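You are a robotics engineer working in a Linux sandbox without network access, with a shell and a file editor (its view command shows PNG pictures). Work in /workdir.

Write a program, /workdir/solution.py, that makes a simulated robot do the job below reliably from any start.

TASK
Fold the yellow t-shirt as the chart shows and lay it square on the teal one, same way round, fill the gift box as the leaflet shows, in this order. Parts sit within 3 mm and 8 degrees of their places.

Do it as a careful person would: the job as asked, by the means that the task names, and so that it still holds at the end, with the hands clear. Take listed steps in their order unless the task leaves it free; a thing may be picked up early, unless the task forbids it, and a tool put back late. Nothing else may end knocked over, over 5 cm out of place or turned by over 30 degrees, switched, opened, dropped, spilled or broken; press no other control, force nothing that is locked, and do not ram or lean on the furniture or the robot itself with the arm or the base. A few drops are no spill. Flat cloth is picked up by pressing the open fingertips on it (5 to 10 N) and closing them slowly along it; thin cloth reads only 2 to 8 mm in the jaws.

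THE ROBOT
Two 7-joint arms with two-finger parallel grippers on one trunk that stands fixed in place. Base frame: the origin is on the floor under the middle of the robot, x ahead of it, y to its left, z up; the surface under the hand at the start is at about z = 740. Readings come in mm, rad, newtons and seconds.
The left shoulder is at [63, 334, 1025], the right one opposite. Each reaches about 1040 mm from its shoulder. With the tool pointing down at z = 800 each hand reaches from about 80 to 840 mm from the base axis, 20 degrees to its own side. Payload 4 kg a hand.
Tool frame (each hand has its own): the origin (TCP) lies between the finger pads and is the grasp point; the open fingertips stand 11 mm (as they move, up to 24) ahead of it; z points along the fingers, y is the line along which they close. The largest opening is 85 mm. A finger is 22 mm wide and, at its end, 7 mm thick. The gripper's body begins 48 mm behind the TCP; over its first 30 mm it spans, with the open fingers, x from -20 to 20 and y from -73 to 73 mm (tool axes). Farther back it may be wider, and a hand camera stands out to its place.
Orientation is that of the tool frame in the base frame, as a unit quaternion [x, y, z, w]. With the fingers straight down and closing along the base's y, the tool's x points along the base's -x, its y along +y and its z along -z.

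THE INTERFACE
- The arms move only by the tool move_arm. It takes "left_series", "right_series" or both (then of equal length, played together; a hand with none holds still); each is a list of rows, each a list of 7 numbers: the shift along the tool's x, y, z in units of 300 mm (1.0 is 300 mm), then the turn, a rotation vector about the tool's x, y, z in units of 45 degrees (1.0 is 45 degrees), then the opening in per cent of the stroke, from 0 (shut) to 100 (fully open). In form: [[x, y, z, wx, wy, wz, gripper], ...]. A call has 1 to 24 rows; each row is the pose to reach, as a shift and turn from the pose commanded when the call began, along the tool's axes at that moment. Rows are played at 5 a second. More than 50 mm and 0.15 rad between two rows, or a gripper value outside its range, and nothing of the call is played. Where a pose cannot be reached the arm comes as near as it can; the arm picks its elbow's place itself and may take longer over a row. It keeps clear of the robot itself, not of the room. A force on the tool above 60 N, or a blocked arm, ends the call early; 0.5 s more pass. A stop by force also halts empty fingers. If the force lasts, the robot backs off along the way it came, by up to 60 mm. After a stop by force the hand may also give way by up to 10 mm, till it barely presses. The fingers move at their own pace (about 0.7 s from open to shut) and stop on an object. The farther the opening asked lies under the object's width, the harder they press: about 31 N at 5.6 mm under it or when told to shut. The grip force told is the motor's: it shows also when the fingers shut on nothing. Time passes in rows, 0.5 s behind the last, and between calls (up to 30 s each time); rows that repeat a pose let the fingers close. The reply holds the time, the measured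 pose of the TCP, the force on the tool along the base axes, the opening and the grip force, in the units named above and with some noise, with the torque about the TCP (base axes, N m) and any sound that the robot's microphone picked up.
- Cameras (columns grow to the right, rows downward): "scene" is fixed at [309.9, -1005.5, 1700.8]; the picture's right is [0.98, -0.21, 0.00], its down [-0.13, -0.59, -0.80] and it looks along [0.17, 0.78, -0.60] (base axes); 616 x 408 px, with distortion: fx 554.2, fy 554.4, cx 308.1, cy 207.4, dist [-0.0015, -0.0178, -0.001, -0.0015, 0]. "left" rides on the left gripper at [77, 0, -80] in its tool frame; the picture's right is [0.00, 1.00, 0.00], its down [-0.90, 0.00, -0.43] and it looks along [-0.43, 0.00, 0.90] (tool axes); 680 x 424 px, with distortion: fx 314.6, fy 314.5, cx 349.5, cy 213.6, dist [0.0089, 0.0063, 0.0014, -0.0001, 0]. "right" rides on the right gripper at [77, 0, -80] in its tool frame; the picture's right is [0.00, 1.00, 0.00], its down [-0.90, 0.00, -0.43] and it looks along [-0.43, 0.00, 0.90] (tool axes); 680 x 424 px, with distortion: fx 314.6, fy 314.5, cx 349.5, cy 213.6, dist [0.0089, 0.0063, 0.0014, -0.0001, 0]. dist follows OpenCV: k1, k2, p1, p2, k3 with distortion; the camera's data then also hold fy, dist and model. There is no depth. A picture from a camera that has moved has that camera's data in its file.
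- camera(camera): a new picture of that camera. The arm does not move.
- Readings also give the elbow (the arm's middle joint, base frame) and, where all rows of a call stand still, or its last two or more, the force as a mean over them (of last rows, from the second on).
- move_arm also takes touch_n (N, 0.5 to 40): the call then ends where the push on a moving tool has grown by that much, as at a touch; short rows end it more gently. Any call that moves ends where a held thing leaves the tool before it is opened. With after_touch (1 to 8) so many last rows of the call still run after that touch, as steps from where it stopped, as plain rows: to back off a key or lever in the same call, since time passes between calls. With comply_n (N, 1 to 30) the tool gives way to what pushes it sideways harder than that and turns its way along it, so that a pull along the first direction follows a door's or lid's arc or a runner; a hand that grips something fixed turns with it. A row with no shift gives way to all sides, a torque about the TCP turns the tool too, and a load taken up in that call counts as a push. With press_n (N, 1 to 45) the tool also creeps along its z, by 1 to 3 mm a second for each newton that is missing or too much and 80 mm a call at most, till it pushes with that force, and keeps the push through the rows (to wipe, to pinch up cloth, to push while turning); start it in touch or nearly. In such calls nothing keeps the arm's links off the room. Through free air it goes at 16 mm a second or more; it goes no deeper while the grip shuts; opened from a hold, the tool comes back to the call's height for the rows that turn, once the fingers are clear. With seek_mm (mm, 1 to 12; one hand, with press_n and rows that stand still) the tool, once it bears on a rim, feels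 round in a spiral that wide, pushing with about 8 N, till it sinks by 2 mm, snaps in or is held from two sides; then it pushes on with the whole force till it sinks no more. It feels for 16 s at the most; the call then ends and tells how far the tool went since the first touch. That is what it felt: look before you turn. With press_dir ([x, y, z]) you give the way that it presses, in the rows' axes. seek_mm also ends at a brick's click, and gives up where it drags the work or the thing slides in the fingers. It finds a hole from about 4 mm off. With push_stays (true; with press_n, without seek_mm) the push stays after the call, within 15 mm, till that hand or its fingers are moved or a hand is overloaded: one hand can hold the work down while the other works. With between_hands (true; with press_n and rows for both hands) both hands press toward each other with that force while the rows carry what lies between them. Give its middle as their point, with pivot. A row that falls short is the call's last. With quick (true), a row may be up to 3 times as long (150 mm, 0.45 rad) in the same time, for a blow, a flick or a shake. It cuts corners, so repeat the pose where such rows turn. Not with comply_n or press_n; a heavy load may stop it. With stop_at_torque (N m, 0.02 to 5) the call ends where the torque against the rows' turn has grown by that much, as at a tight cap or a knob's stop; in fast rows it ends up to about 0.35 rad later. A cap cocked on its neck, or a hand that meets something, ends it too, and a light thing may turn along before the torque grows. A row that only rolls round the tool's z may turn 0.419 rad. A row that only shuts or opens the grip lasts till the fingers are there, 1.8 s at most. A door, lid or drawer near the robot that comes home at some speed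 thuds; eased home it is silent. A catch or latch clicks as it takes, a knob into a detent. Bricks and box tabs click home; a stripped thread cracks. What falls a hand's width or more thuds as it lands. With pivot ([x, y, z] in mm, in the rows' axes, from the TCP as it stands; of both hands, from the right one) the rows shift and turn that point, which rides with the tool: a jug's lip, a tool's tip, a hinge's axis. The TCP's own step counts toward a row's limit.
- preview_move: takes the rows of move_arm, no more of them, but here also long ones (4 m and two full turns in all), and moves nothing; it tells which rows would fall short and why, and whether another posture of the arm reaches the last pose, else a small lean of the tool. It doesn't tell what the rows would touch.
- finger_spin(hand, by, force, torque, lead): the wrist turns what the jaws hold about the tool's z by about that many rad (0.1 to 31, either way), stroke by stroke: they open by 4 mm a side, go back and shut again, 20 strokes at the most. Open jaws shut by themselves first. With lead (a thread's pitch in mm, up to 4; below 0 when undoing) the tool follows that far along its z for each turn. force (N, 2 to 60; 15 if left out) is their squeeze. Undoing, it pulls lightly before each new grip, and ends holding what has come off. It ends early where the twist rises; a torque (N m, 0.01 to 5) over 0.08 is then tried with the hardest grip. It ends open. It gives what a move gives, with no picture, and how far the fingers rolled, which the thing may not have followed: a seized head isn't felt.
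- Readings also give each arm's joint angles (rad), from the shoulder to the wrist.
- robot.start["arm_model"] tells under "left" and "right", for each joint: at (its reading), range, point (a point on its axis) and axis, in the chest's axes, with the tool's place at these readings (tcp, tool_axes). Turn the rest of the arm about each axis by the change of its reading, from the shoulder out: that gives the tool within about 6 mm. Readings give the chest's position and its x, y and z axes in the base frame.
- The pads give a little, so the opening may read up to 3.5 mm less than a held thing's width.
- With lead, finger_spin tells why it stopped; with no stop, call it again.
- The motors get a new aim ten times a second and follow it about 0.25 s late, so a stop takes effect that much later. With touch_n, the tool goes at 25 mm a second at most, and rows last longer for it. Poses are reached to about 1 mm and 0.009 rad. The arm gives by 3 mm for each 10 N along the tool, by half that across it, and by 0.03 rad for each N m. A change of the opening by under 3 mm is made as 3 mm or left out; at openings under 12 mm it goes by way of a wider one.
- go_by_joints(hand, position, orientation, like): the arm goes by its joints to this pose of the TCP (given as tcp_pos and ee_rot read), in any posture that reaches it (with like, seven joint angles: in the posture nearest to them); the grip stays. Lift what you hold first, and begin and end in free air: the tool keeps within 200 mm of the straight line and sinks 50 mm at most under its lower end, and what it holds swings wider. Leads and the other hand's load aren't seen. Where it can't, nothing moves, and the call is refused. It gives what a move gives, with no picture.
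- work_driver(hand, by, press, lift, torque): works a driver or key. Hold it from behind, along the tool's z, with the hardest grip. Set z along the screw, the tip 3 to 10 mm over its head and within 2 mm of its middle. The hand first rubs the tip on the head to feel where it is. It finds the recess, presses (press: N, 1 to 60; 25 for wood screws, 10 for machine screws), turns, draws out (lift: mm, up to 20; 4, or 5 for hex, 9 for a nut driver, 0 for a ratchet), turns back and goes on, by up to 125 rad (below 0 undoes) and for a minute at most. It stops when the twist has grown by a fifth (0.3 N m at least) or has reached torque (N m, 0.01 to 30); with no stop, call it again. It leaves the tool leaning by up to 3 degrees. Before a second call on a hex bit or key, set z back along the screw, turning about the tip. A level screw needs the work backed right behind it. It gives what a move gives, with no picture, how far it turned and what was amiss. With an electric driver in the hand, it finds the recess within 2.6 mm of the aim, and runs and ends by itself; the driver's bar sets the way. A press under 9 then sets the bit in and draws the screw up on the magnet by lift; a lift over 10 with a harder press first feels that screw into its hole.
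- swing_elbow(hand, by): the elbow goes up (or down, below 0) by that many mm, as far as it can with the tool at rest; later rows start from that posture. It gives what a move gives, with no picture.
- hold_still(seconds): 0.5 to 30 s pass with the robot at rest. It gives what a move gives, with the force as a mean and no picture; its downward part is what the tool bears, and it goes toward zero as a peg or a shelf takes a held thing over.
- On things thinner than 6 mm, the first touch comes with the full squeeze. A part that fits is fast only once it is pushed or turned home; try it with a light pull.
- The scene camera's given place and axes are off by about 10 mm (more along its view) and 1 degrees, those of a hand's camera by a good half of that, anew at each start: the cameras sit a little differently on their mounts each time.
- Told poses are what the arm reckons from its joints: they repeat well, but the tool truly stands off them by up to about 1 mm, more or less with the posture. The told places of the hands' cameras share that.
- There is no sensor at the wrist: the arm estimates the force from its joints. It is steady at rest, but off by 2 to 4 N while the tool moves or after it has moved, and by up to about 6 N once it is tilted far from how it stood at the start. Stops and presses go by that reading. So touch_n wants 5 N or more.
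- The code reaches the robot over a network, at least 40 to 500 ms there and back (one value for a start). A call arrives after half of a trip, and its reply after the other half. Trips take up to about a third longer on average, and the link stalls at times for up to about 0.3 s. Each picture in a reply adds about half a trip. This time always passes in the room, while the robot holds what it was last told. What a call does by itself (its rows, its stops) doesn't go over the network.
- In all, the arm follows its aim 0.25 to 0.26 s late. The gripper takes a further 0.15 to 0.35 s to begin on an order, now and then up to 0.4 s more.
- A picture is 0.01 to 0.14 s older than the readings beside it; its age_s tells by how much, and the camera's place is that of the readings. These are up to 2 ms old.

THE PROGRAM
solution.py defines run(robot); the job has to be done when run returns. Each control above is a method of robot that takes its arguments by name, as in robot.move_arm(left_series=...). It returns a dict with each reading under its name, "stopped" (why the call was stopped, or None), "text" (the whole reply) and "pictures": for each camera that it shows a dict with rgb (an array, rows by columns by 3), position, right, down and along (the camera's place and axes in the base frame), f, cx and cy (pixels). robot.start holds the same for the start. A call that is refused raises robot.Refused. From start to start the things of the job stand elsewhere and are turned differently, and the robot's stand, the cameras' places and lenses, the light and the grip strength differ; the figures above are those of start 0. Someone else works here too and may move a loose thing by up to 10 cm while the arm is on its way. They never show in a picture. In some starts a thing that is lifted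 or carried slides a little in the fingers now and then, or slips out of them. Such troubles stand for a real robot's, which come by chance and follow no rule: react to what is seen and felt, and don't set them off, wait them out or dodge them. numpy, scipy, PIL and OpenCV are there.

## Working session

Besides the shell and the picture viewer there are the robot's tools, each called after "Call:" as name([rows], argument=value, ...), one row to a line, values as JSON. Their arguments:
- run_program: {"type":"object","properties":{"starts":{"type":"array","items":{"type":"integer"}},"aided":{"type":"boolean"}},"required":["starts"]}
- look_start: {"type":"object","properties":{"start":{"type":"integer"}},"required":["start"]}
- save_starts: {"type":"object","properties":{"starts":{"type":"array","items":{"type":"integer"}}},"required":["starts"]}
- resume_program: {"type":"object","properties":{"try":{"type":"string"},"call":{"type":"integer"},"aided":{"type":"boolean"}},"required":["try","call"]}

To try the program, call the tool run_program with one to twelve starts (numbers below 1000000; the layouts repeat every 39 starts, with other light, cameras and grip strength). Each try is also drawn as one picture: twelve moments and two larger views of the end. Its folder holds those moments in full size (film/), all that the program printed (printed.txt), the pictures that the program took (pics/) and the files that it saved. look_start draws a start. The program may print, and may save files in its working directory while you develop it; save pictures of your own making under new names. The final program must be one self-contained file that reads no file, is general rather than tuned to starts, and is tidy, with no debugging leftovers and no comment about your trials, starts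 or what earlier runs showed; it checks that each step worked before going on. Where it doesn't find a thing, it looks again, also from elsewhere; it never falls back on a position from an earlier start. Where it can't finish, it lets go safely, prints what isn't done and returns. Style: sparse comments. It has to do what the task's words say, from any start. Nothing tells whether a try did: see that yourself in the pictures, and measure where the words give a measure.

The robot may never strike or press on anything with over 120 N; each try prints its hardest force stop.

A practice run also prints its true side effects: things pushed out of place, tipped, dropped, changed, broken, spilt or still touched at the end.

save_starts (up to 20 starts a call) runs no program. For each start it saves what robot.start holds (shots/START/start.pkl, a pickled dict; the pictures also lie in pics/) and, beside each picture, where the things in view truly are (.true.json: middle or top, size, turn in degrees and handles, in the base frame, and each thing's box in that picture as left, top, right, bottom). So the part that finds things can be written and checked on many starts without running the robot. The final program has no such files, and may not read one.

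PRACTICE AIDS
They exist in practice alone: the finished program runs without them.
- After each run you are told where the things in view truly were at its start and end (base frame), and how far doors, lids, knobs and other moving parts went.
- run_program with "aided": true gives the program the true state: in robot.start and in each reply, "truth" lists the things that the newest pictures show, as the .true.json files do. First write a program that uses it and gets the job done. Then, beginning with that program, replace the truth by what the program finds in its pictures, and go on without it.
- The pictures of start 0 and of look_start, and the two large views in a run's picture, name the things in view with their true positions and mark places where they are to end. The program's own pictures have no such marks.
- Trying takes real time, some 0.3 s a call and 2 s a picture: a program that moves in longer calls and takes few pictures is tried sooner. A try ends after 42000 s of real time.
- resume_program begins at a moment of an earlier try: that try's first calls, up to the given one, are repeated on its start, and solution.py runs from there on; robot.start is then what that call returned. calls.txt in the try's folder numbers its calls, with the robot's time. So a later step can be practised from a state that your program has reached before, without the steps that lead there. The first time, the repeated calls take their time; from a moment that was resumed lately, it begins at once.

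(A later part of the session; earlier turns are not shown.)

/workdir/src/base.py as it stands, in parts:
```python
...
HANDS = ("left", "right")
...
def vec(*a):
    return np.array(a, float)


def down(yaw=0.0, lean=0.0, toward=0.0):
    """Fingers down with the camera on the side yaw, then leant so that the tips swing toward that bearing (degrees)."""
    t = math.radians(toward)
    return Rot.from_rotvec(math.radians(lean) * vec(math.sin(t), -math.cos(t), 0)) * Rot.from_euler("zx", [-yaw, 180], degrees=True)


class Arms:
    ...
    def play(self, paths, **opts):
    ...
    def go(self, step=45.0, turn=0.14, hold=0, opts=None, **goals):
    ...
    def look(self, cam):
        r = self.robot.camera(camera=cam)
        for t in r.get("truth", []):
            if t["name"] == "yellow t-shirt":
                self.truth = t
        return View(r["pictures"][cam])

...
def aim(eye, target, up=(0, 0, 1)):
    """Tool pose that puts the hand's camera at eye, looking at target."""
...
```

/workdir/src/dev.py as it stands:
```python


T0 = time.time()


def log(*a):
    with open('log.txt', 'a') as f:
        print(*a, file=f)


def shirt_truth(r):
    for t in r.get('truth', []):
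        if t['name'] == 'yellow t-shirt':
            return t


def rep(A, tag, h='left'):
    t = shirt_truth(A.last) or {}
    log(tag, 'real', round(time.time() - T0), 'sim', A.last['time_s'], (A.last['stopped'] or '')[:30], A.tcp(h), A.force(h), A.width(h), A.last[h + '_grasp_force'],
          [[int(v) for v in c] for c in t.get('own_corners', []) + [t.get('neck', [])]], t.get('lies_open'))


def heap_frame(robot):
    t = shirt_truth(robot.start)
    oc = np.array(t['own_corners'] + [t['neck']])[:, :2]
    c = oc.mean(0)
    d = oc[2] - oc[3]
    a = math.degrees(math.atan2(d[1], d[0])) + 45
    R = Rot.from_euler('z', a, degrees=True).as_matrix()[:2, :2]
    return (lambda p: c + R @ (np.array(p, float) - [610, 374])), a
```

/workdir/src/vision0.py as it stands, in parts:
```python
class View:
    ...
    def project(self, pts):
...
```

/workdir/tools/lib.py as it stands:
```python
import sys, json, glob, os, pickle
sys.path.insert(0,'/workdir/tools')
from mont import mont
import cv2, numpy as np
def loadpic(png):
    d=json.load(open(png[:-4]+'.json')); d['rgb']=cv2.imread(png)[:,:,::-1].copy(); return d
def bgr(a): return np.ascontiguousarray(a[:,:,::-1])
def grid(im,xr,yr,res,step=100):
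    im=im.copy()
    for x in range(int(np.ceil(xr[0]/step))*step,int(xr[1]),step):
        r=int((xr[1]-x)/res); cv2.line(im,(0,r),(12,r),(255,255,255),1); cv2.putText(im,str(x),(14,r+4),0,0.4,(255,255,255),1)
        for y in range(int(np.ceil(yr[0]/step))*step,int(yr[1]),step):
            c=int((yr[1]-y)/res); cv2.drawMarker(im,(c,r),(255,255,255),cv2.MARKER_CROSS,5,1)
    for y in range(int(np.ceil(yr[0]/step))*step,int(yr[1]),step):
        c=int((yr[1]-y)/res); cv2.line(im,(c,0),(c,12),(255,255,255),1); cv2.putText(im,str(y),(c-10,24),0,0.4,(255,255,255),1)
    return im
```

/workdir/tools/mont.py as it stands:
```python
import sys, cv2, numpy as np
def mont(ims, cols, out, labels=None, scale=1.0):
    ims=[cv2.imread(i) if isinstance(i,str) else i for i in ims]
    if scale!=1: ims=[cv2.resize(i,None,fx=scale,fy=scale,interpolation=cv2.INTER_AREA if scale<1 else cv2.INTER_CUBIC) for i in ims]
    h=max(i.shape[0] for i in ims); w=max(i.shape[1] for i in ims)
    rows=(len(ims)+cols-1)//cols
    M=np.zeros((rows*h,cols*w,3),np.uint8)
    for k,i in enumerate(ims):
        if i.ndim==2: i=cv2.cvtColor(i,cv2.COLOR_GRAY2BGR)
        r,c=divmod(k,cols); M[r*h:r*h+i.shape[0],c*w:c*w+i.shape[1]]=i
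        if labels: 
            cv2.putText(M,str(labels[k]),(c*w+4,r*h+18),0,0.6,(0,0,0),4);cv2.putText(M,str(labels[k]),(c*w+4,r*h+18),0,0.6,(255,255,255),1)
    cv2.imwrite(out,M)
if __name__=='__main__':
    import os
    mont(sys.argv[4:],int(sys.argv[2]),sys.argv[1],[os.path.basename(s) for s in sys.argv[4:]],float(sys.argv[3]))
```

```bash
cd /workdir; cat > src/cloth.py <<'E'


TABLE = 740.0


def unit(v):
    return np.asarray(v, float) / np.linalg.norm(v)


def bearing(v):
    return math.degrees(math.atan2(v[1], v[0]))


def heading(deg):
    return vec(math.cos(math.radians(deg)), math.sin(math.radians(deg)))


def wrap(deg, period=360):
    return (deg + period / 2) % period - period / 2


def shoulder(h):
    return vec(60, 330 if h == "left" else -330, 1025)


def yellowness(rgb):
    r, g, b = cv2.split(cv2.GaussianBlur(rgb, (0, 0), 0.7).astype(np.float32) + 4)
    return np.minimum((r - b) / (r + g + b) - 0.17, np.minimum(g / r - 0.52, 1.05 - g / r))


class Outline:
    """The shirt's silhouette in a frame on the table: s runs along the bearing, t to its left."""

    def __init__(self, view, origin, deg, z=TABLE + 3, span=330):
        self.origin, self.a, self.n, self.span = np.array(origin[:2], float), heading(deg), heading(deg + 90), span
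        S, T = np.meshgrid(np.arange(-span, span), np.arange(-span, span), indexing="ij")
        pts = np.dstack([self.origin + S[..., None] * self.a + T[..., None] * self.n, np.full(S.shape, z)])
        uv = view.project(pts).astype(np.float32)
        self.rgb = cv2.remap(view.rgb, uv[..., 0], uv[..., 1], cv2.INTER_LINEAR)
        m = (cv2.remap(yellowness(view.rgb), uv[..., 0], uv[..., 1], cv2.INTER_LINEAR, borderValue=-1) > 0).astype(np.uint8)
        m = cv2.morphologyEx(m, cv2.MORPH_OPEN, np.ones((5, 5), np.uint8))
        c = max(cv2.findContours(m, cv2.RETR_EXTERNAL, cv2.CHAIN_APPROX_NONE)[0], key=cv2.contourArea)
        self.mask = cv2.drawContours(np.zeros_like(m), [c], -1, 1, -1)
        self.edge = c[:, 0, ::-1].astype(float) - span

    def at(self, s, t):
        return self.origin + s * self.a + t * self.n

    def side(self, sign, s0, s1):
        e = self.edge[(self.edge[:, 0] >= s0) & (self.edge[:, 0] <= s1)]
        ss = np.unique(e[:, 0])
        return ss, np.array([sign * (sign * e[e[:, 0] == s, 1]).max() for s in ss])

    def end(self, sign, t0, t1):
        e = self.edge[(self.edge[:, 1] >= t0) & (self.edge[:, 1] <= t1)]
        ts = np.unique(e[:, 1])
        return ts, np.array([sign * (sign * e[e[:, 1] == t, 0]).max() for t in ts])

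    def tip(self, ds, dt):
        return self.edge[np.argmax(self.edge @ [ds, dt])]


def body_frame(view, origin, deg):
    """Outline in the frame of the shirt's body, with the origin 220 mm from the middle of the hem."""
    for _ in range(2):
        o = Outline(view, origin, deg)
        hem = np.median(o.end(1, -80, 80)[1])
        fits = [np.polyfit(*o.side(k, hem - 220, hem - 40), 1) for k in (1, -1)]
        mid = (fits[0] + fits[1]) / 2
        origin, deg = o.at(hem - 220, np.polyval(mid, hem - 220)), deg + math.degrees(math.atan(mid[0]))
    return Outline(view, origin, deg), deg


def reaches(h, p, rot, most=712):
    return 290 < np.linalg.norm(p - rot.apply([0, 0, 310]) - shoulder(h)) < most


def tips(p, rot):
    """TCP that brings the lowest edge of the shut fingertips to p."""
    x = rot.apply([1, 0, 0])
    return np.array(p, float) - rot.apply([-11 * float(np.clip(x[2] / 0.15, -1, 1)), 0, 24])


def stance(h, points, yaw, period=180):
    """The most upright grip, with its camera as near to yaw as may be, in which the hand reaches all the points."""
    far = max(points, key=lambda p: np.linalg.norm((p - shoulder(h))[:2]))
    out = bearing(far - shoulder(h))
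    yaw = out + wrap(yaw - out, period)
    for lean in range(0, 70, 3):
        for dev in ([yaw - out] if lean == 0 else [np.clip(yaw - out, -25, 25)]):
            rot = down(out + dev, lean, out + dev)
            if all(reaches(h, tips(p, rot), rot) for p in points):
                return rot
    return rot
E
cat > src/exp8.py <<'E'


def save(name, o):
    im = o.rgb[::-1, ::-1, ::-1].copy()
    for s in range(-300, 301, 50):
        for t in range(-300, 301, 50):
            cv2.drawMarker(im, (o.span - 1 - t, o.span - 1 - s), (255, 255, 255), cv2.MARKER_CROSS, 9 if s == 0 or t == 0 else 3, 1)
    cv2.imwrite(name + '.jpg', im)


def survey(A, c, z=1290):
    p = vec(c[0] - 150, c[1], z)
    pr = vec(450, min(c[1] - 380, -100), 1000)
    A.go(left=(p, down(0, 15, 0), 100), right=(pr, down(20), 100), step=49, turn=0.149)
    v = A.look('left'); log('truth', A.truth)
    return v


def pinch(A, grips, opening=40):
    A.go(**{h: (tips(p + vec(0, 0, 30), r), r, opening) for h, (p, r) in grips.items()})
    A.go(**{h: (tips(p, r), r) for h, (p, r) in grips.items()}, step=20)
    for h in grips: rep(A, 'down', h)
    A.go(**{h: (None, None, 0) for h in grips})
    log(A.last['text'][:600])
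    for h in grips: rep(A, 'shut', h)
    A.go(**{h: (A.pos[h] + vec(0, 0, 6), None) for h in grips})
    for h in grips: rep(A, 'up6', h)


def flip(A, arcs, rise=0.8, end=8, n=12):
    paths = {}
    for h, (p, q) in arcs.items():
        d = np.linalg.norm(q - p) / 2
        paths[h] = []
        for k in range(1, n + 1):
            f = math.pi * k / n
            x = (p + q) / 2 + (p - q) / 2 * math.cos(f)
            z = max(rise * d * math.sin(f), 6 if k < n / 2 else end)
            paths[h].append((tips(x + vec(0, 0, z), A.rot[h]), A.rot[h], 0))
    A.play(paths)
    for h in arcs: rep(A, 'flipped', h)


def run(robot):
    A = Arms(robot)
    c, deg = vec(560, 232), 3
    v = survey(A, c)
    o, deg = body_frame(v, c, deg); save('s0', o); c = o.origin
    log('frame', c, deg)
    for k in (1, -1):
        hem = o.tip(1, k); sl = o.tip(-0.35, k)
        log('hem', hem, 'sleeve', sl)
        pts = {'left': hem - [14, 13 * k], 'right': sl - [-12, 12 * k]}
        arcs = {h: (np.r_[o.at(s, t), 742.5], np.r_[o.at(s, k * 176 - t), 742.5]) for h, (s, t) in pts.items()}
        rots = {h: stance(h, list(arcs[h]), deg + (90 if k > 0 else 0)) for h in HANDS}
        log('rots', {h: (r.apply([0, 0, 1]).round(2), r.apply([0, 1, 0]).round(2)) for h, r in rots.items()})
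        A.go(left=(tips(arcs['left'][0] + vec(0, 0, 150), rots['left']), rots['left'], 40))
        A.go(right=(tips(arcs['right'][0] + vec(0, 0, 100), rots['right']), rots['right'], 40))
        pinch(A, {h: (arcs[h][0], rots[h]) for h in HANDS})
        A.look('left'); A.look('right')
        flip(A, arcs)
        A.look('left'); A.look('right'); A.look('scene')
        d = np.r_[-k * o.n, 0]
        A.go(left=(None, None, 40), right=(None, None, 40))
        A.go(**{h: (A.pos[h] + 25 * d + vec(0, 0, 15), None) for h in HANDS})
        A.go(**{h: (A.pos[h] + vec(0, 0, 80), None) for h in HANDS})
        A.go(right=([450, -100, 1000], down(20)))
        v = survey(A, c)
        o = Outline(v, c, deg); save('s%d' % (2 - (k > 0)), o)
E
cat > build.sh <<'E'
#!/bin/bash
cd /workdir; cat src/base.py src/vision0.py src/kin.py src/dev.py src/keys.py src/cloth.py "$@" > solution.py; python3 -c "import solution"
E
chmod +x build.sh; ./build.sh src/exp8.py
python3 - <<'E'
import sys; sys.path.insert(0,'tools')
from lib import *
from solution import *
v=View(loadpic('runs/011_start25/pics/055_left.png'))
o,deg=body_frame(v,vec(560,232),3); print(o.origin,deg,o.tip(1,1),o.tip(1,-1),o.tip(-.35,1),o.tip(-1,0))
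E
```

```text
[562.01370778 231.81615142] 2.526801536892027 [221. 154.] [ 211. -149.] [-128.  208.] [-225.  -53.]
```

Call:
resume_program(try="011_start25", call=42, aided=true)

```text
start 25: the program ran to its end; ended at 163 s after 38 calls; force stops 0; side effects: none; picture: runs/012_start25/film.png
truly, at the start (base frame, mm): yellow t-shirt middle [724.0, 265.0, 761.0], its own corners (two of the hem, then the upper outer ends) [[690.0, 274.0, 750.0], [717.0, 272.0, 741.0], [727.0, 209.0, 741.0], [674.0, 349.0, 741.0]], the middle of its top edge [776.0, 296.0, 743.0], 23% lying open; small glasses case middle [413.0, -37.0, 759.0], turned -40.0 degrees; strap tin middle [513.0, -250.0, 757.0], turned -79.0 degrees; lens mist bottle middle [548.0, -415.0, 783.0], turned -48.0 degrees; sun stick middle [541.0, -192.0, 771.0], turned 50.0 degrees; wipes box middle [515.0, -137.0, 770.0], turned 117.0 degrees; blue cloth middle [666.0, -492.0, 762.0], its own corners [[679.0, -545.0, 740.0], [778.0, -497.0, 740.0], [721.0, -546.0, 771.0], [630.0, -425.0, 740.0]], 20% lying open; folded teal t-shirt middle [717.0, -175.0, 754.0], turned -90.0 degrees; gift box middle [720.0, -230.0, 754.0], turned -90.0 degrees
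truly, at the end (base frame, mm): yellow t-shirt middle [539.0, 221.0, 749.0], its own corners (two of the hem, then the upper outer ends) [[742.0, 284.0, 758.0], [758.0, 209.0, 758.0], [459.0, 231.0, 756.0], [439.0, 181.0, 751.0]], the middle of its top edge [340.0, 219.0, 742.0], 45% lying open; small glasses case middle [386.0, -50.0, 759.0], turned -71.0 degrees; strap tin middle [513.0, -250.0, 757.0], turned -79.0 degrees; lens mist bottle middle [548.0, -415.0, 783.0], turned -48.0 degrees; sun stick middle [541.0, -192.0, 771.0], turned 50.0 degrees; wipes box middle [515.0, -137.0, 770.0], turned 117.0 degrees; folded teal t-shirt middle [717.0, -175.0, 754.0], turned -90.0 degrees; gift box middle [720.0, -230.0, 754.0], turned -90.0 degrees
```

```bash
cd /workdir; ls runs/012_start25 runs/012_start25/pics | tr '\n' ' '; cut -c1-330 runs/012_start25/log.txt; python3 tools/mont.py view/a.png 3 0.8 runs/012_start25/s?.jpg
```

```text
runs/012_start25: calls.txt film film.png log.txt pics printed.txt s0.jpg s1.jpg s2.jpg solution.py  runs/012_start25/pics: 056_left.json 056_left.png 058_left.json 058_left.png 068_left.json 068_left.png 069_right.json 069_right.png 071_left.json 071_left.png 072_right.json 072_right.png 073_scene.json 073_scene.png 080_left.json 080_left.png 089_left.json 089_left.png 090_right.json 090_right.png 092_left.json 092_left.png 093_right.json 093_right.png 094_scene.json 094_scene.png 101_left.json 101_left.png truth {'name': 'yellow t-shirt', 'centre': [537.0, 234.0, 744.0], 'corners': [[762.0, 97.0, 745.0], [758.0, 399.0, 742.0], [416.0, 456.0, 757.0], [402.0, 44.0, 755.0]], 'top_z': 774.0, 'own_corners': [[758.0, 399.0, 742.0], [762.0, 97.0, 745.0], [460.0, 59.0, 741.0], [410.0, 447.0, 761.0]], 'lies_open': 0.94, 'neck': [339.0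, 224
frame [531.99672377 231.36508477] 1.7321646129163442
hem [224. 158.] sleeve [-96. 232.]
rots {'left': (array([-0., -0., -1.]), array([-1.  , -0.03,  0.  ])), 'right': (array([ 0.01,  0.59, -0.81]), array([ 1.  , -0.02, -0.  ]))}
down real 660 sim 105.6  [738.4 383.4 766.7] [ 0.4 -0.6 -0.1] 33.4 0.0 [[757, 400, 742], [762, 97, 745], [460, 59, 741], [410, 448, 748], [339, 225, 742]] 0.94
down real 660 sim 105.6  [444.  443.5 768.1] [-1.  -0.7  0.5] 34.6 0.1 [[757, 400, 742], [762, 97, 745], [460, 59, 741], [410, 448, 748], [339, 225, 742]] 0.94
time_s: 111.3
left_tcp_pos: [738.2, 383.2, 768.0]
left_ee_rot: [0.719, -0.695, 0.002, 0.0]
left_contact_force: [0.0, -1.5, 0.2]
left_mean force: [0.04, -1.52, 0.03]
left_torque: [0.1, -0.08, -0.03]
left_gripper_width: 4.9
left_grasp_force: 4.3
left_joint angles: [-0.143, 1.175, -0.194, 0.773, 0.19, 1.204, 1.536]
left_elbow: [443.1, 390.9, 1188.1]
right_tcp_pos: [443.5, 442.7, 768.5]
right_ee_rot: [0.679, 0.665, 0.222, -0.218]
right_contact_force: [-1.5, 1.0, 2.9]
right_mean force: [-1.55, 0.81, 2.61]
right_torque: [-0.3, -0.09, -0.19]
right_gripper_width: 1.9
right_grasp_force: 37.8
right_join
shut real 709 sim 111.3  [738.2 383.2 768. ] [ 0.  -1.5  0.2] 4.9 4.3 [[741, 401, 742], [762, 97, 745], [460, 59, 741], [428, 449, 748], [342, 228, 742]] 0.93
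shut real 709 sim 111.3  [443.5 442.7 768.5] [-1.5  1.   2.9] 1.9 37.8 [[741, 401, 742], [762, 97, 745], [460, 59, 741], [428, 449, 748], [342, 228, 742]] 0.93
up6 real 722 sim 112.7  [738.3 382.7 772.9] [ 0.1 -0.4 -1. ] 3.0 38.3 [[739, 401, 747], [762, 97, 745], [460, 59, 741], [427, 450, 749], [342, 228, 742]] 0.93
up6 real 722 sim 112.7  [443.2 442.7 773.4] [-2.8 -0.7  1. ] 1.9 37.9 [[739, 401, 747], [762, 97, 745], [460, 59, 741], [427, 450, 749], [342, 228, 742]] 0.93
flipped real 779 sim 116.3  [742.4 268.6 775.5] [0.  0.  1.4] 3.0 37.5 [[743, 286, 749], [762, 97, 745], [460, 59, 741], [444, 189, 747], [343, 229, 742]] 0.67
flipped real 779 sim 116.3  [450.6 179.  776.4] [-0.4  0.8  1.6] 1.9 37.3 [[743, 286, 749], [762, 97, 745], [460, 59, 741], [444, 189, 747], [343, 229, 742]] 0.67
truth {'name': 'yellow t-shirt', 'centre': [541.0, 195.0, 747.0], 'corners': [[762.0, 97.0, 745.0], [757.0, 311.0, 746.0], [331.0, 284.0, 742.0], [410.0, 39.0, 752.0]], 'top_z': 776.0, 'own_corners': [[744.0, 288.0, 757.0], [762.0, 97.0, 745.0], [460.0, 59.0, 741.0], [444.0, 181.0, 757.0]], 'lies_open': 0.67, 'neck': [342.0, 229
hem [ 186. -156.] sleeve [-113. -193.]
rots {'left': (array([ 0., -0., -1.]), array([ 0.03, -1.  ,  0.  ])), 'right': (array([ 0., -0., -1.]), array([ 0.03, -1.  ,  0.  ]))}
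down real 847 sim 138.6  [710.6  93.7 767.3] [-1.  -0.8  0.7] 33.4 0.1 [[744, 286, 757], [760, 93, 745], [459, 58, 741], [444, 180, 757], [342, 229, 742]] 0.68
down real 847 sim 138.6  [437.6  46.9 767.9] [0.1 0.1 2. ] 33.8 0.6 [[744, 286, 757], [760, 93, 745], [459, 58, 741], [444, 180, 757], [342, 229, 742]] 0.68
time_s: 144.3
left_tcp_pos: [710.5, 93.7, 767.3]
left_ee_rot: [1.0, 0.016, 0.001, 0.001]
left_contact_force: [-1.0, -0.9, 1.0]
left_mean force: [-0.98, -0.8, 0.95]
left_torque: [0.03, -0.15, -0.12]
left_gripper_width: 2.3
left_grasp_force: 38.1
left_joint angles: [0.321, 1.208, -0.087, 0.682, 0.086, 1.25, -0.41]
left_elbow: [435.1, 211.1, 1175.1]
right_tcp_pos: [437.7, 47.2, 768.9]
right_ee_rot: [1.0, 0.014, 0.001, 0.001]
right_contact_force: [-0.4, 1.3, 5.7]
right_mean force: [-0.42, 1.09, 5.13]
right_torque: [-0.15, -0.03, -0.01]
right_gripper_width: 4.6
right_grasp_force: 6.5
right_joint an
shut real 908 sim 144.3  [710.5  93.7 767.3] [-1.  -0.9  1. ] 2.3 38.1 [[742, 283, 757], [760, 86, 744], [463, 49, 741], [443, 171, 757], [340, 217, 742]] 0.66
shut real 908 sim 144.3  [437.7  47.2 768.9] [-0.4  1.3  5.7] 4.6 6.5 [[742, 283, 757], [760, 86, 744], [463, 49, 741], [443, 171, 757], [340, 217, 742]] 0.66
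up6 real 924 sim 145.9  [710.3  93.5 773.3] [-0.6  0.1 -0.5] 2.3 37.7 [[742, 283, 757], [760, 89, 746], [463, 48, 743], [443, 171, 757], [340, 217, 742]] 0.66
up6 real 924 sim 145.9  [437.7  47.2 772.2] [ 0.8 -1.3  1.5] 4.6 5.1 [[742, 283, 757], [760, 89, 746], [463, 48, 743], [443, 171, 757], [340, 217, 742]] 0.66
flipped real 962 sim 149.7  [706.5 203.7 775.7] [ 0.4 -1.   2.1] 2.3 38.0 [[742, 284, 758], [746, 179, 763], [456, 224, 751], [439, 182, 750], [340, 218, 742]] 0.44
flipped real 962 sim 149.7  [432.9 234.  776.3] [-1.1 -0.9  4.4] 4.9 7.4 [[742, 284, 758], [746, 179, 763], [456, 224, 751], [439, 182, 750], [340, 218, 742]] 0.44
truth {'name': 'yellow t-shirt', 'centre': [539.0, 221.0, 749.0], 'corners': [[765.0, 148.0, 748.0], [754.0, 306.0, 747.0], [328.0, 274.0, 742.0], [342.0, 150.0, 747.0]], 'top_z': 784.0, 'own_corners': [[742.0, 284.0, 758.0], [758.0, 209.0, 758.0], [459.0, 231.0, 756.0], [439.0, 181.0, 751.0]], 'lies_open': 0.45, 'neck': [340.0,
```

View /workdir/view/a.png

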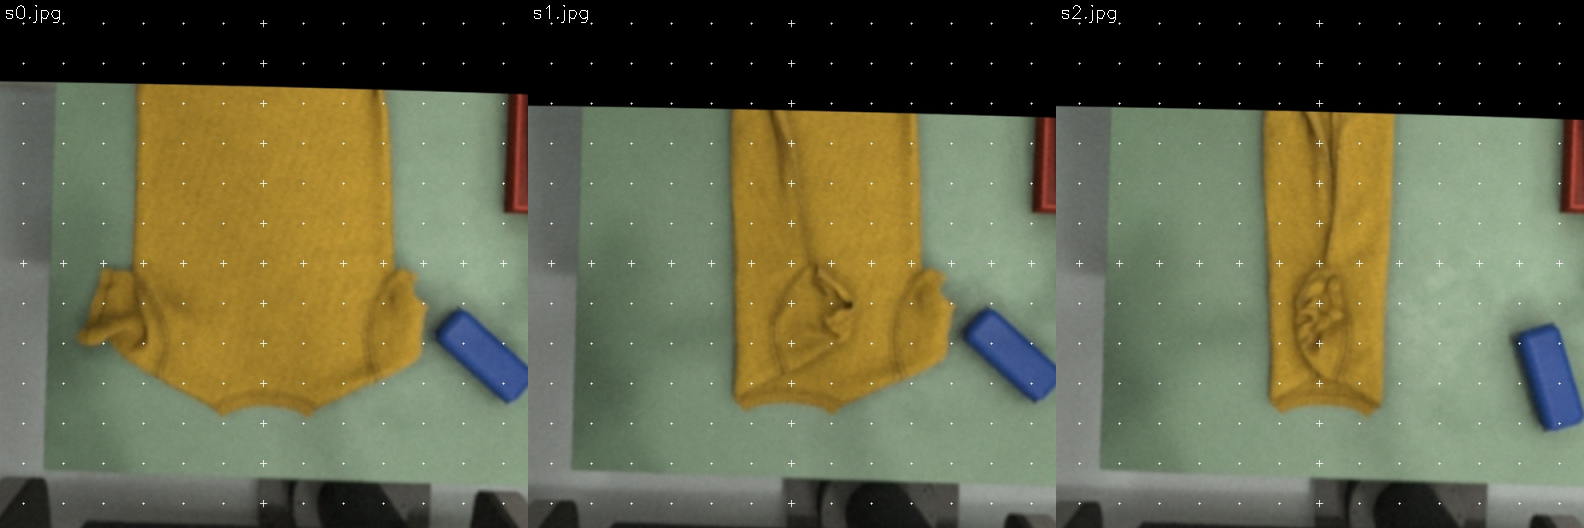

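```bash
cd /workdir; P=runs/012_start25/pics; python3 tools/mont.py view/a.png 3 0.75 $P/068_left.png $P/069_right.png $P/071_left.png $P/072_right.png $P/073_scene.png $P/092_left.png $P/093_right.png $P/094_scene.png $P/101_left.png; tail -40 runs/012_start25/calls.txt | tr '\n' ';'
```

```text
41 94.4 s move_arm;42 94.5 s camera;43 96.1 s move_arm;44 96.2 s camera;45 99.5 s move_arm;46 103.1 s move_arm;47 104.5 s move_arm;48 105.6 s move_arm;49 111.3 s move_arm;50 112.7 s move_arm;51 112.9 s camera;52 113.2 s camera;53 116.3 s move_arm;54 116.5 s camera;55 116.7 s camera;56 117.0 s camera;57 118.6 s move_arm;58 119.7 s move_arm;59 121.0 s move_arm;60 123.7 s move_arm;61 127.7 s move_arm;62 127.9 s camera;63 132.0 s move_arm;64 134.6 s move_arm;65 136.1 s move_arm;66 138.6 s move_arm;67 144.3 s move_arm;68 145.9 s move_arm;69 146.1 s camera;70 146.4 s camera;71 149.7 s move_arm;72 149.8 s camera;73 150.1 s camera;74 150.3 s camera;75 152.9 s move_arm;76 154.5 s move_arm;77 156.5 s move_arm;78 159.2 s move_arm;79 162.9 s move_arm;80 163.1 s camera;
```

View /workdir/view/a.png

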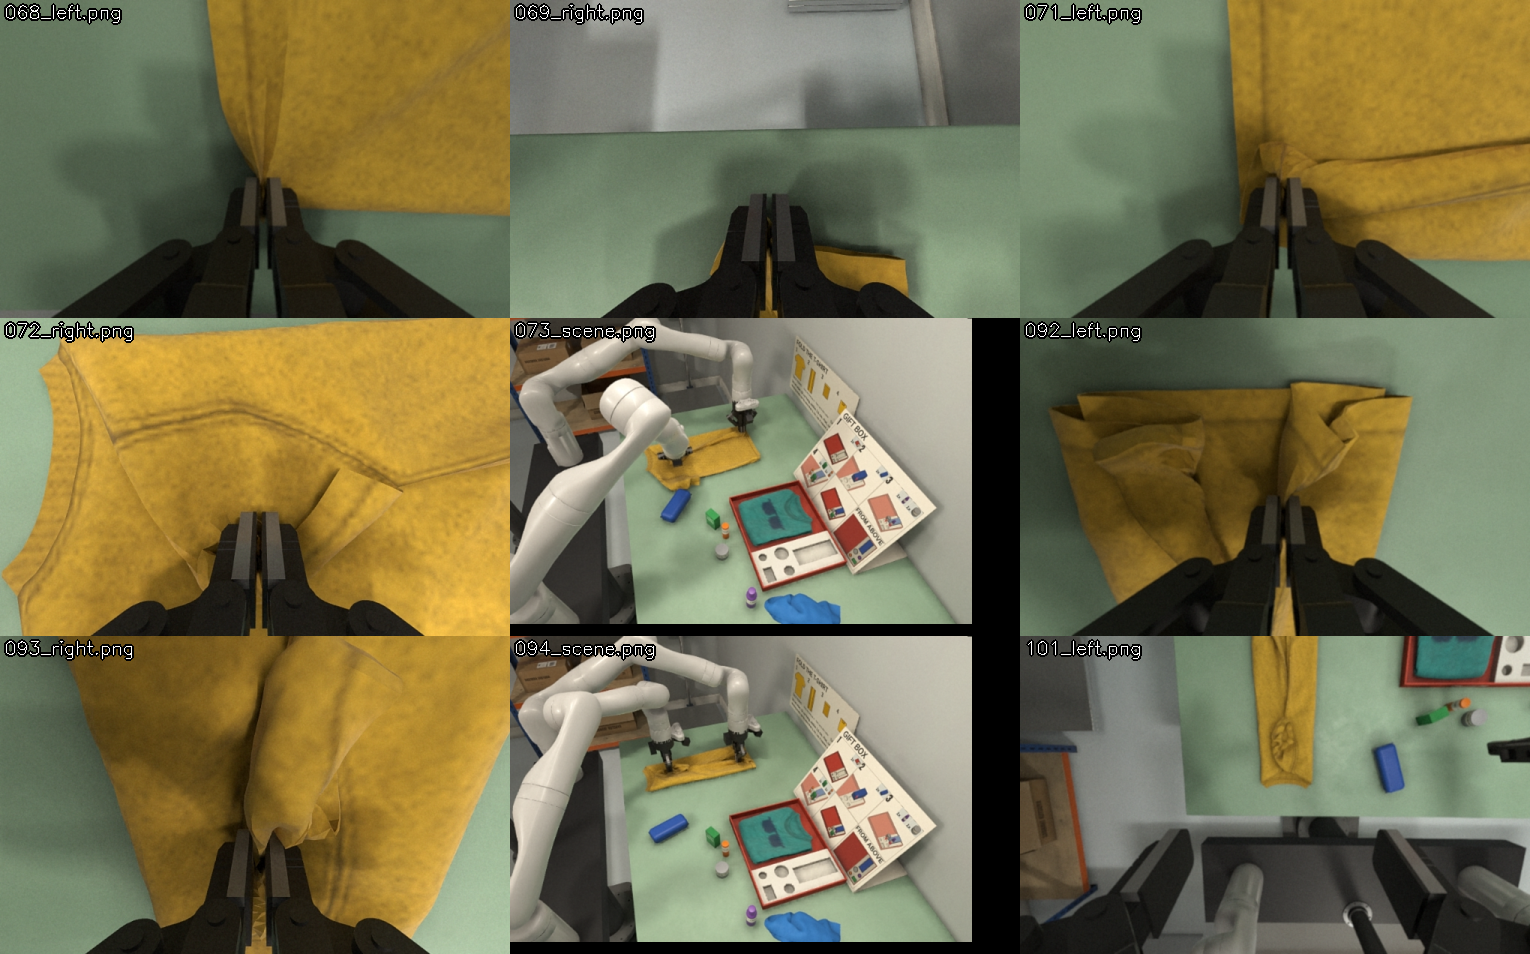

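```bash
cd /workdir; ls runs/012_start25/film; python3 -c "
import cv2
im=cv2.imread('runs/012_start25/film.png'); print(im.shape); h=im.shape[0]; cv2.imwrite('view/a.png', im[int(h*0.55):])"
```

```text
00_0s.png
01_15s.png
02_28s.png
03_47s.png
04_61s.png
05_75s.png
06_94s.png
07_106s.png
08_117s.png
09_132s.png
10_150s.png
11_163s.png
(1000, 1280, 3)
```

View /workdir/view/a.png

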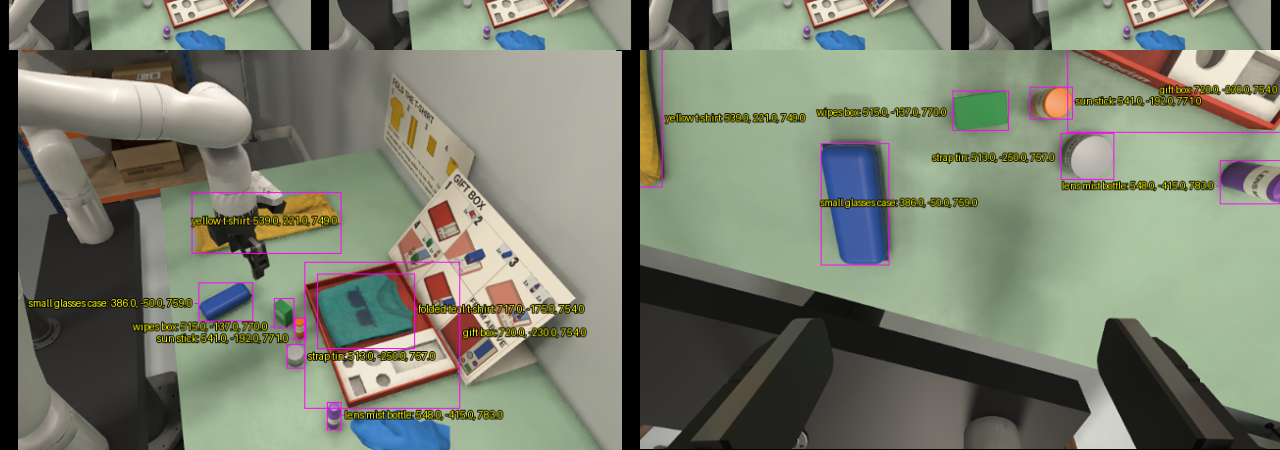

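```bash
cd /workdir; cat > src/exp9.py <<'E'


def save(name, o):
    im = o.rgb[::-1, ::-1, ::-1].copy()
    for s in range(-300, 301, 50):
        for t in range(-300, 301, 50):
            cv2.drawMarker(im, (o.span - 1 - t, o.span - 1 - s), (255, 255, 255), cv2.MARKER_CROSS, 9 if s == 0 or t == 0 else 3, 1)
    cv2.imwrite(name + '.jpg', im)


def survey(A, c, z=1270, back=70):
    p = vec(c[0] - back, c[1], z)
    pr, rr = aim([c[0] - 40, c[1] - 400, 930], [c[0], c[1], 740])
    A.go(left=(p, down(0, 15, 0), 100), right=(pr, rr, 100), step=49, turn=0.149)
    A.look('right')
    v = A.look('left'); log('truth', {k: A.truth[k] for k in ('centre', 'top_z', 'corners', 'lies_open')})
    return v


def pinch(A, grips, opening=30):
    A.go(**{h: (tips(p + vec(0, 0, 40), r), r, opening) for h, (p, r, d) in grips.items()})
    A.go(**{h: (tips(p, r), r) for h, (p, r, d) in grips.items()}, step=20)
    for h in grips: rep(A, 'down', h)
    A.play({h: [(A.pos[h] + d * f, r, g * opening) for f, g in ((0, .66), (.33, .33), (.66, 0), (1, 0))] for h, (p, r, d) in grips.items()})
    for h in grips: rep(A, 'shut', h)
    A.go(**{h: (A.pos[h] + vec(0, 0, 6), None) for h in grips})
    for h in grips: rep(A, 'up6', h)


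def flip(A, arcs, rise=0.75, end=12, n=12):
    paths = {}
    for h, (p, q, r1) in arcs.items():
        d = np.linalg.norm(q - p) / 2
        paths[h] = []
        sl = Slerp([0, 1], Rot.concatenate([A.rot[h], r1]))
        for k in range(1, n + 1):
            f = math.pi * k / n
            x = (p + q) / 2 + (p - q) / 2 * math.cos(f)
            z = max(rise * d * math.sin(f), 6 if k < n / 2 else end)
            paths[h].append((tips(x + vec(0, 0, z), sl(k / n)), sl(k / n), 0))
    A.play(paths)
    for h in arcs: rep(A, 'flipped', h)


def run(robot):
    A = Arms(robot)
    c, deg = vec(560, 232), 3
    bx, by = 720, -230
    v = survey(A, c)
    o, deg = body_frame(v, c, deg); save('s0', o); c = o.origin
    log('frame', c, deg)
    P = lambda s, t, z=742.5: np.r_[o.at(s, t), z]
    for k in (1, -1):
        hem = o.tip(1, k); sl = o.tip(-0.35, k)
        log('hem', hem, 'sleeve', sl)
        pts = {'left': hem - [14, 7 * k], 'right': sl - [-14, 8 * k]}
        rots = {h: stance(h, [P(s, t)], deg) for h, (s, t) in pts.items()}
        inward = np.r_[-k * o.n, 0]
        grips, arcs = {}, {}
        for h, (s, t) in pts.items():
            y = rots[h].apply([0, 1, 0]); across = abs(y @ inward)
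            grips[h] = (P(s, t), rots[h], y * (y @ inward) * 11)
            arcs[h] = (P(s, t) + grips[h][2], P(s, k * (184 + 22) - t), rots[h])
            log(h, 'across', across)
        A.go(left=(tips(arcs['left'][0] + vec(0, 0, 150), rots['left']), rots['left'], 30))
        A.go(right=(tips(arcs['right'][0] + vec(0, 0, 100), rots['right']), rots['right'], 30))
        pinch(A, grips)
        A.look('left'); A.look('right')
        flip(A, arcs)
        A.look('left'); A.look('right')
        A.go(left=(None, None, 25), right=(None, None, 25))
        A.go(**{h: (A.pos[h] + 40 * inward + vec(0, 0, 2), None) for h in HANDS}, step=20)
        A.go(**{h: (A.pos[h] + vec(0, 0, 80), None) for h in HANDS})
        A.look('left'); A.look('right')
        A.go(right=([450, -100, 1000], down(20)))
        v = survey(A, c)
        o = Outline(v, c, deg); save('s%d' % (2 - (k > 0)), o)
    o = Outline(v, c, deg, z=748)
    log('sides', [[np.median(o.side(k, s, s + 20)[1]) for k in (1, -1)] for s in (-180, -100, 0, 100, 180)], 'ends', o.tip(1, 0), o.tip(-1, 0))
    hem = np.median(o.end(1, -60, 60)[1]); top = o.tip(-1, 0)[0]
    grips, arcs = {}, {}
    for h, k in (('left', 1), ('right', -1)):
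        t = np.median(o.side(k, hem - 40, hem - 15)[1]) - 8 * k
        r = stance(h, [P(hem - 14, t)], deg)
        y = r.apply([0, 1, 0]); inward = np.r_[-k * o.n, 0]
        grips[h] = (P(hem - 14, t), r, y * (y @ inward) * 11)
        arcs[h] = (P(hem - 14, t) + grips[h][2], P(top + 60, t - 9 * k), down(deg))
    A.go(**{h: (tips(p + vec(0, 0, 120), r), r, 30) for h, (p, r, d) in grips.items()})
    pinch(A, grips)
    A.look('left'); A.look('right')
    flip(A, arcs, rise=0.7, end=25, n=16)
    A.look('left'); A.look('right'); A.look('scene')
    A.go(left=(None, None, 25), right=(None, None, 25))
    A.go(**{h: (A.pos[h] + np.r_[-30 * o.a, 2], None) for h in HANDS}, step=20)
    A.go(**{h: (A.pos[h] + vec(0, 0, 80), None) for h in HANDS})
    c2 = o.at(-110, 0)
    v = survey(A, c2, z=1080, back=40)
    o = Outline(v, c, deg, z=755); save('s3', o)
    top = o.tip(-1, 0)[0]; fold = np.median(o.end(1, -60, 60)[1])
    log('packet', top, fold, [[np.median(o.side(k, s, s + 20)[1]) for k in (1, -1)] for s in (-190, -120, -50)])
    grips = {}
    for h, k in (('left', 1), ('right', -1)):
        t = np.median(o.side(k, top + 35, top + 60)[1]) - 12 * k
        r = stance(h, [P(top + 40, t)], deg)
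        y = r.apply([0, 1, 0]); inward = np.r_[-k * o.n, 0]
        grips[h] = (P(top + 42, t), r, y * (y @ inward) * 12)
    A.go(**{h: (tips(p + vec(0, 0, 120), r), r, 45) for h, (p, r, d) in grips.items()})
    pinch(A, grips, 45)
    A.look('left'); A.look('right')
    half = np.linalg.norm(A.pos['left'] - A.pos['right']) / 2 + 4
    L = fold - top - 42
    def two(x, y, z, **kw):
        g = {}
        for h, k in (('left', 1), ('right', -1)):
            p = vec(x, y + k * half, z); r = stance(h, [p], 0); g[h] = (tips(p, r), r)
        A.go(**g, **kw)
    m = o.at(top + 42, 0)
    two(m[0] + 60, m[1], 742 + 130, step=35)
    two(m[0] + 130, m[1], 742 + 290, step=35, hold=2); rep(A, 'hang'); rep(A, 'hang', 'right')
    A.look('scene')
    near, yt = bx - 3 - 112, by + 55
    two(near - 5, yt, 770 + L + 50, hold=3); A.look('scene')
    two(near + 5, yt, 770 + L + 5, step=25)
    two(near + 0.55 * L, yt, 770 + 0.62 * L, step=25)
    two(near + L - 10, yt, 770 + 25, step=25); rep(A, 'laid'); rep(A, 'laid', 'right')
    A.look('left'); A.look('right'); A.look('scene')
    A.go(left=(None, None, 35), right=(None, None, 35))
    A.go(**{h: (A.pos[h] + vec(-10, 0, 90), None) for h in HANDS})
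    A.go(left=([450, 250, 1050], down(0)), right=([bx - 90, yt, 1050], down(0, 25, 0), 100))
    v = A.look('right'); log('truth', A.truth); A.look('scene')
    save('s4', Outline(v, vec(bx - 3, yt), 0, z=785))
E
./build.sh src/exp9.py
```

```text
(no output)
```

Call:
resume_program(try="011_start25", call=42, aided=true)

```text
start 25: the program ran to its end; ended at 224 s after 83 calls; force stops 0; side effects: none; picture: runs/013_start25/film.png
truly, at the start (base frame, mm): yellow t-shirt middle [724.0, 265.0, 761.0], its own corners (two of the hem, then the upper outer ends) [[690.0, 274.0, 750.0], [717.0, 272.0, 741.0], [727.0, 209.0, 741.0], [674.0, 349.0, 741.0]], the middle of its top edge [776.0, 296.0, 743.0], 23% lying open; small glasses case middle [413.0, -37.0, 759.0], turned -40.0 degrees; strap tin middle [513.0, -250.0, 757.0], turned -79.0 degrees; lens mist bottle middle [548.0, -415.0, 783.0], turned -48.0 degrees; sun stick middle [541.0, -192.0, 771.0], turned 50.0 degrees; wipes box middle [515.0, -137.0, 770.0], turned 117.0 degrees; blue cloth middle [666.0, -492.0, 762.0], its own corners [[679.0, -545.0, 740.0], [778.0, -497.0, 740.0], [721.0, -546.0, 771.0], [630.0, -425.0, 740.0]], 20% lying open; folded teal t-shirt middle [717.0, -175.0, 754.0], turned -90.0 degrees; gift box middle [720.0, -230.0, 754.0], turned -90.0 degrees
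truly, at the end (base frame, mm): yellow t-shirt middle [696.0, -146.0, 774.0], its own corners (two of the hem, then the upper outer ends) [[781.0, -52.0, 810.0], [762.0, -308.0, 779.0], [598.0, -191.0, 782.0], [753.0, 11.0, 745.0]], the middle of its top edge [544.0, -88.0, 742.0], 48% lying open; small glasses case middle [352.0, -88.0, 759.0], turned -108.0 degrees; strap tin middle [513.0, -250.0, 757.0], turned -79.0 degrees; lens mist bottle middle [548.0, -415.0, 783.0], turned -48.0 degrees; sun stick middle [547.0, -172.0, 771.0], turned 47.0 degrees; wipes box middle [513.0, -142.0, 770.0], turned 118.0 degrees; folded teal t-shirt middle [717.0, -175.0, 754.0], turned -90.0 degrees; gift box middle [720.0, -230.0, 754.0], turned -90.0 degrees; gift box leaflet middle [951.0, -220.0, 873.0], turned -90.0 degrees; blue cloth middle [666.0, -492.0, 762.0], its own corners [[679.0, -545.0, 740.0], [778.0, -497.0, 740.0], [721.0, -546.0, 771.0], [630.0, -425.0, 740.0]], 20% lying open
```

```bash
cd /workdir; R=runs/013_start25; ls $R/pics | grep png | tr '\n' ' '; cut -c1-260 $R/log.txt | grep -v '^down'; python3 - <<'E'
import sys; sys.path.insert(0,'tools')
from lib import *
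mont([cv2.imread('runs/013_start25/s%d.jpg'%i)[60:600,80:580] for i in range(5)],3,'view/a.png')
E
```

```text
057_left.png 059_right.png 060_left.png 069_left.png 070_right.png 073_left.png 074_right.png 078_left.png 079_right.png 083_right.png 084_left.png 093_left.png 094_right.png 096_left.png 098_right.png 102_left.png 103_right.png 107_right.png 108_left.png 116_left.png 117_right.png 119_left.png 120_right.png 121_scene.png 126_right.png 127_left.png 135_left.png 136_right.png 139_scene.png 141_scene.png 145_left.png 146_right.png 147_scene.png 151_right.png 152_scene.png truth {'centre': [537.0, 234.0, 744.0], 'top_z': 774.0, 'corners': [[762.0, 97.0, 745.0], [758.0, 399.0, 742.0], [416.0, 456.0, 757.0], [402.0, 44.0, 755.0]], 'lies_open': 0.94}
frame [563.01542788 231.78956908] 2.5473838490123684
hem [220. 154.] sleeve [-125.  235.]
left across 0.9999999999999999
right across 0.8042463249434272
SHORT None ['right hand out of reach, approached as far as the arm can: row 12 (row 12: the arm would meet the other arm; short by 35.0 mm and 0.087 rad)']
SHORT None ['right hand out of reach, approached as far as the arm can: row 2 (row 2: the arm would meet the other arm; short by 23.0 mm and 0.017 rad)']
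SHORT None ['right hand out of reach, approached as far as the arm can: row 3 (row 3: the arm would meet the other arm; short by 15.0 mm and 0.017 rad)']
SHORT stopped in row 2 (left hand): the arm was blocked (arm near the other arm); the commanded pose is now the measured one []
shut real 17 sim 112.5 stopped in row 2 (left hand):  [762.2 386.8 797.3] [-1.1 -1.4 -0.4] 9.1 0.1 [[758, 399, 742], [762, 97, 745], [460, 59, 741], [410, 447, 761], [339, 224, 742]] 0.94
shut real 17 sim 112.5 stopped in row 2 (left hand):  [443.2 434.  813.3] [-1.2  1.9  1. ] 8.7 0.0 [[758, 399, 742], [762, 97, 745], [460, 59, 741], [410, 447, 761], [339, 224, 742]] 0.94
up6 real 19 sim 114.3  [762.1 386.9 803.1] [-1.6  0.5 -2.5] 0.0 28.5 [[758, 399, 742], [762, 97, 745], [460, 59, 741], [410, 447, 761], [339, 224, 742]] 0.94
up6 real 19 sim 114.3  [443.2 434.1 819. ] [ 0.3  2.1 -0.2] 0.0 30.6 [[758, 399, 742], [762, 97, 745], [460, 59, 741], [410, 447, 761], [339, 224, 742]] 0.94
flipped real 24 sim 118.0  [766.1 299.2 778.4] [-1.   1.7  1.1] 0.0 29.1 [[758, 399, 742], [762, 97, 745], [460, 59, 741], [410, 447, 761], [339, 224, 742]] 0.94
flipped real 24 sim 118.0  [448.5 202.  780.2] [-1.8  1.4  0. ] 0.0 30.6 [[758, 399, 742], [762, 97, 745], [460, 59, 741], [410, 447, 761], [339, 224, 742]] 0.94
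truth {'centre': [537.0, 234.0, 744.0], 'top_z': 774.0, 'corners': [[762.0, 97.0, 745.0], [758.0, 399.0, 742.0], [416.0, 456.0, 757.0], [402.0, 44.0, 755.0]], 'lies_open': 0.94}
hem [ 214. -147.] sleeve [-149. -192.]
left across 0.9999999999999999
right across 0.9999999999999999
shut real 75 sim 143.6  [776.1 112.  768.4] [ 2.  -1.  -0.8] 0.0 28.8 [[758, 399, 742], [761, 94, 743], [461, 60, 741], [410, 447, 761], [339, 224, 742]] 0.94
shut real 75 sim 143.6  [435.4  53.  768.3] [ 0.3 -1.6  5.5] 1.5 38.2 [[758, 399, 742], [761, 94, 743], [461, 60, 741], [410, 447, 761], [339, 224, 742]] 0.94
up6 real 83 sim 144.5  [775.7 111.9 773.9] [ 0.9 -0.1 -1.7] 0.0 28.4 [[758, 399, 742], [761, 95, 745], [461, 60, 741], [410, 447, 761], [339, 225, 742]] 0.94
up6 real 83 sim 144.5  [435.   52.7 771.6] [-0.3  0.5 -0.3] 1.5 37.6 [[758, 399, 742], [761, 95, 745], [461, 60, 741], [410, 447, 761], [339, 225, 742]] 0.94
flipped real 111 sim 148.2  [773.2 175.3 779.9] [-1.2 -0.4  0.3] 0.0 28.7 [[758, 399, 742], [760, 140, 758], [452, 171, 751], [410, 447, 761], [338, 226, 742]] 0.78
flipped real 111 sim 148.2  [428.5 203.8 778.8] [-0.8 -0.8  1.1] 1.5 37.9 [[758, 399, 742], [760, 140, 758], [452, 171, 751], [410, 447, 761], [338, 226, 742]] 0.78
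truth {'centre': [536.0, 251.0, 746.0], 'top_z': 775.0, 'corners': [[768.0, 125.0, 758.0], [758.0, 399.0, 742.0], [416.0, 456.0, 757.0], [357.0, 130.0, 752.0]], 'lies_open': 0.78}
sides [[np.float64(133.0), np.float64(-97.0)], [np.float64(216.0), np.float64(-104.0)], [np.float64(160.0), np.float64(-106.0)], [np.float64(155.0), np.float64(-116.0)], [np.float64(155.0), np.float64(-122.0)]] ends [ 221. -118.] [-219.  -52.]
shut real 198 sim 176.7  [762.2 375.8 766.8] [-0.3  2.8  0.9] 3.0 31.9 [[759, 376, 741], [758, 140, 757], [452, 169, 751], [410, 447, 761], [338, 225, 742]] 0.78
shut real 198 sim 176.7  [768.5 137.6 769.3] [0.9 1.  0.7] 1.1 37.1 [[759, 376, 741], [758, 140, 757], [452, 169, 751], [410, 447, 761], [338, 225, 742]] 0.78
up6 real 205 sim 177.6  [762.  376.5 772.4] [-0.4  2.9  0. ] 3.0 31.1 [[759, 376, 747], [758, 140, 764], [452, 169, 751], [410, 447, 761], [338, 225, 742]] 0.78
up6 real 205 sim 177.6  [768.  137.7 775.7] [-0.3  0.   0.3] 1.1 37.8 [[759, 376, 747], [758, 140, 764], [452, 169, 751], [410, 447, 761], [338, 225, 742]] 0.78
flipped real 239 sim 182.0  [398.5 362.3 791.2] [0.1 0.2 0.6] 3.0 31.4 [[395, 363, 765], [395, 123, 785], [439, 168, 751], [410, 453, 763], [329, 228, 742]] 0.42
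flipped real 239 sim 182.0  [408.  120.7 791.5] [-0.5 -0.1  0.2] 1.1 38.0 [[395, 363, 765], [395, 123, 785], [439, 168, 751], [410, 453, 763], [329, 228, 742]] 0.42
truth {'centre': [444.0, 246.0, 749.0], 'top_z': 775.0, 'corners': [[540.0, 121.0, 755.0], [539.0, 393.0, 742.0], [418.0, 463.0, 749.0], [346.0, 105.0, 750.0]], 'lies_open': 0.43}
packet -231.0 -1.0 [[np.float64(150.0), np.float64(-117.0)], [np.float64(224.0), np.float64(-116.0)], [np.float64(195.0), np.float64(-115.0)]]
shut real 313 sim 202.3  [368.9 348.3 767.9] [-1.5  1.1  4.6] 4.6 4.9 [[348, 349, 764], [352, 116, 745], [437, 166, 751], [419, 463, 760], [330, 227, 742]] 0.43
shut real 313 sim 202.3  [378.  131.4 770.7] [-1.8 -2.2  8.2] 4.9 23.8 [[348, 349, 764], [352, 116, 745], [437, 166, 751], [419, 463, 760], [330, 227, 742]] 0.43
up6 real 325 sim 203.2  [368.1 347.9 772.4] [-1.8 -0.6 -2.6] 4.6 4.9 [[347, 348, 768], [351, 117, 748], [437, 166, 751], [419, 463, 760], [329, 227, 742]] 0.43
up6 real 325 sim 203.2  [377.3 131.4 773.9] [ 0.1 -1.3  3.1] 4.6 22.7 [[347, 348, 768], [351, 117, 748], [437, 166, 751], [419, 463, 760], [329, 227, 742]] 0.43
hang real 390 sim 208.5  [ 504.   336.2 1055.9] [-1.3 -1.6  0. ] 4.6 4.4 [[483, 337, 1052], [484, 92, 1026], [533, 129, 787], [504, 415, 742], [443, 176, 742]] 0.24
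hang real 390 sim 208.5  [ 505.1  111.6 1055.8] [1.2 0.9 0.3] 4.2 37.7 [[483, 337, 1052], [484, 92, 1026], [533, 129, 787], [504, 415, 742], [443, 176, 742]] 0.24
laid real 493 sim 216.9  [781.8 -61.9 822.4] [-1.3 -1.   0.1] 4.6 4.3 [[765, -60, 810], [762, -300, 788], [599, -191, 783], [753, 11, 745], [544, -88, 742]] 0.45
laid real 493 sim 216.9  [ 786.5 -288.2  819.5] [-1.4  0.7  1.8] 4.2 37.9 [[765, -60, 810], [762, -300, 788], [599, -191, 783], [753, 11, 745], [544, -88, 742]] 0.45
truth {'name': 'yellow t-shirt', 'centre': [696.0, -146.0, 774.0], 'corners': [[829.0, -48.0, 788.0], [709.0, 30.0, 743.0], [511.0, -107.0, 761.0], [810.0, -305.0, 785.0]], 'top_z': 819.0, 'own_corners': [[781.0, -52.0, 810.0], [762.0, -308.0, 779.0], [598.0, 
```

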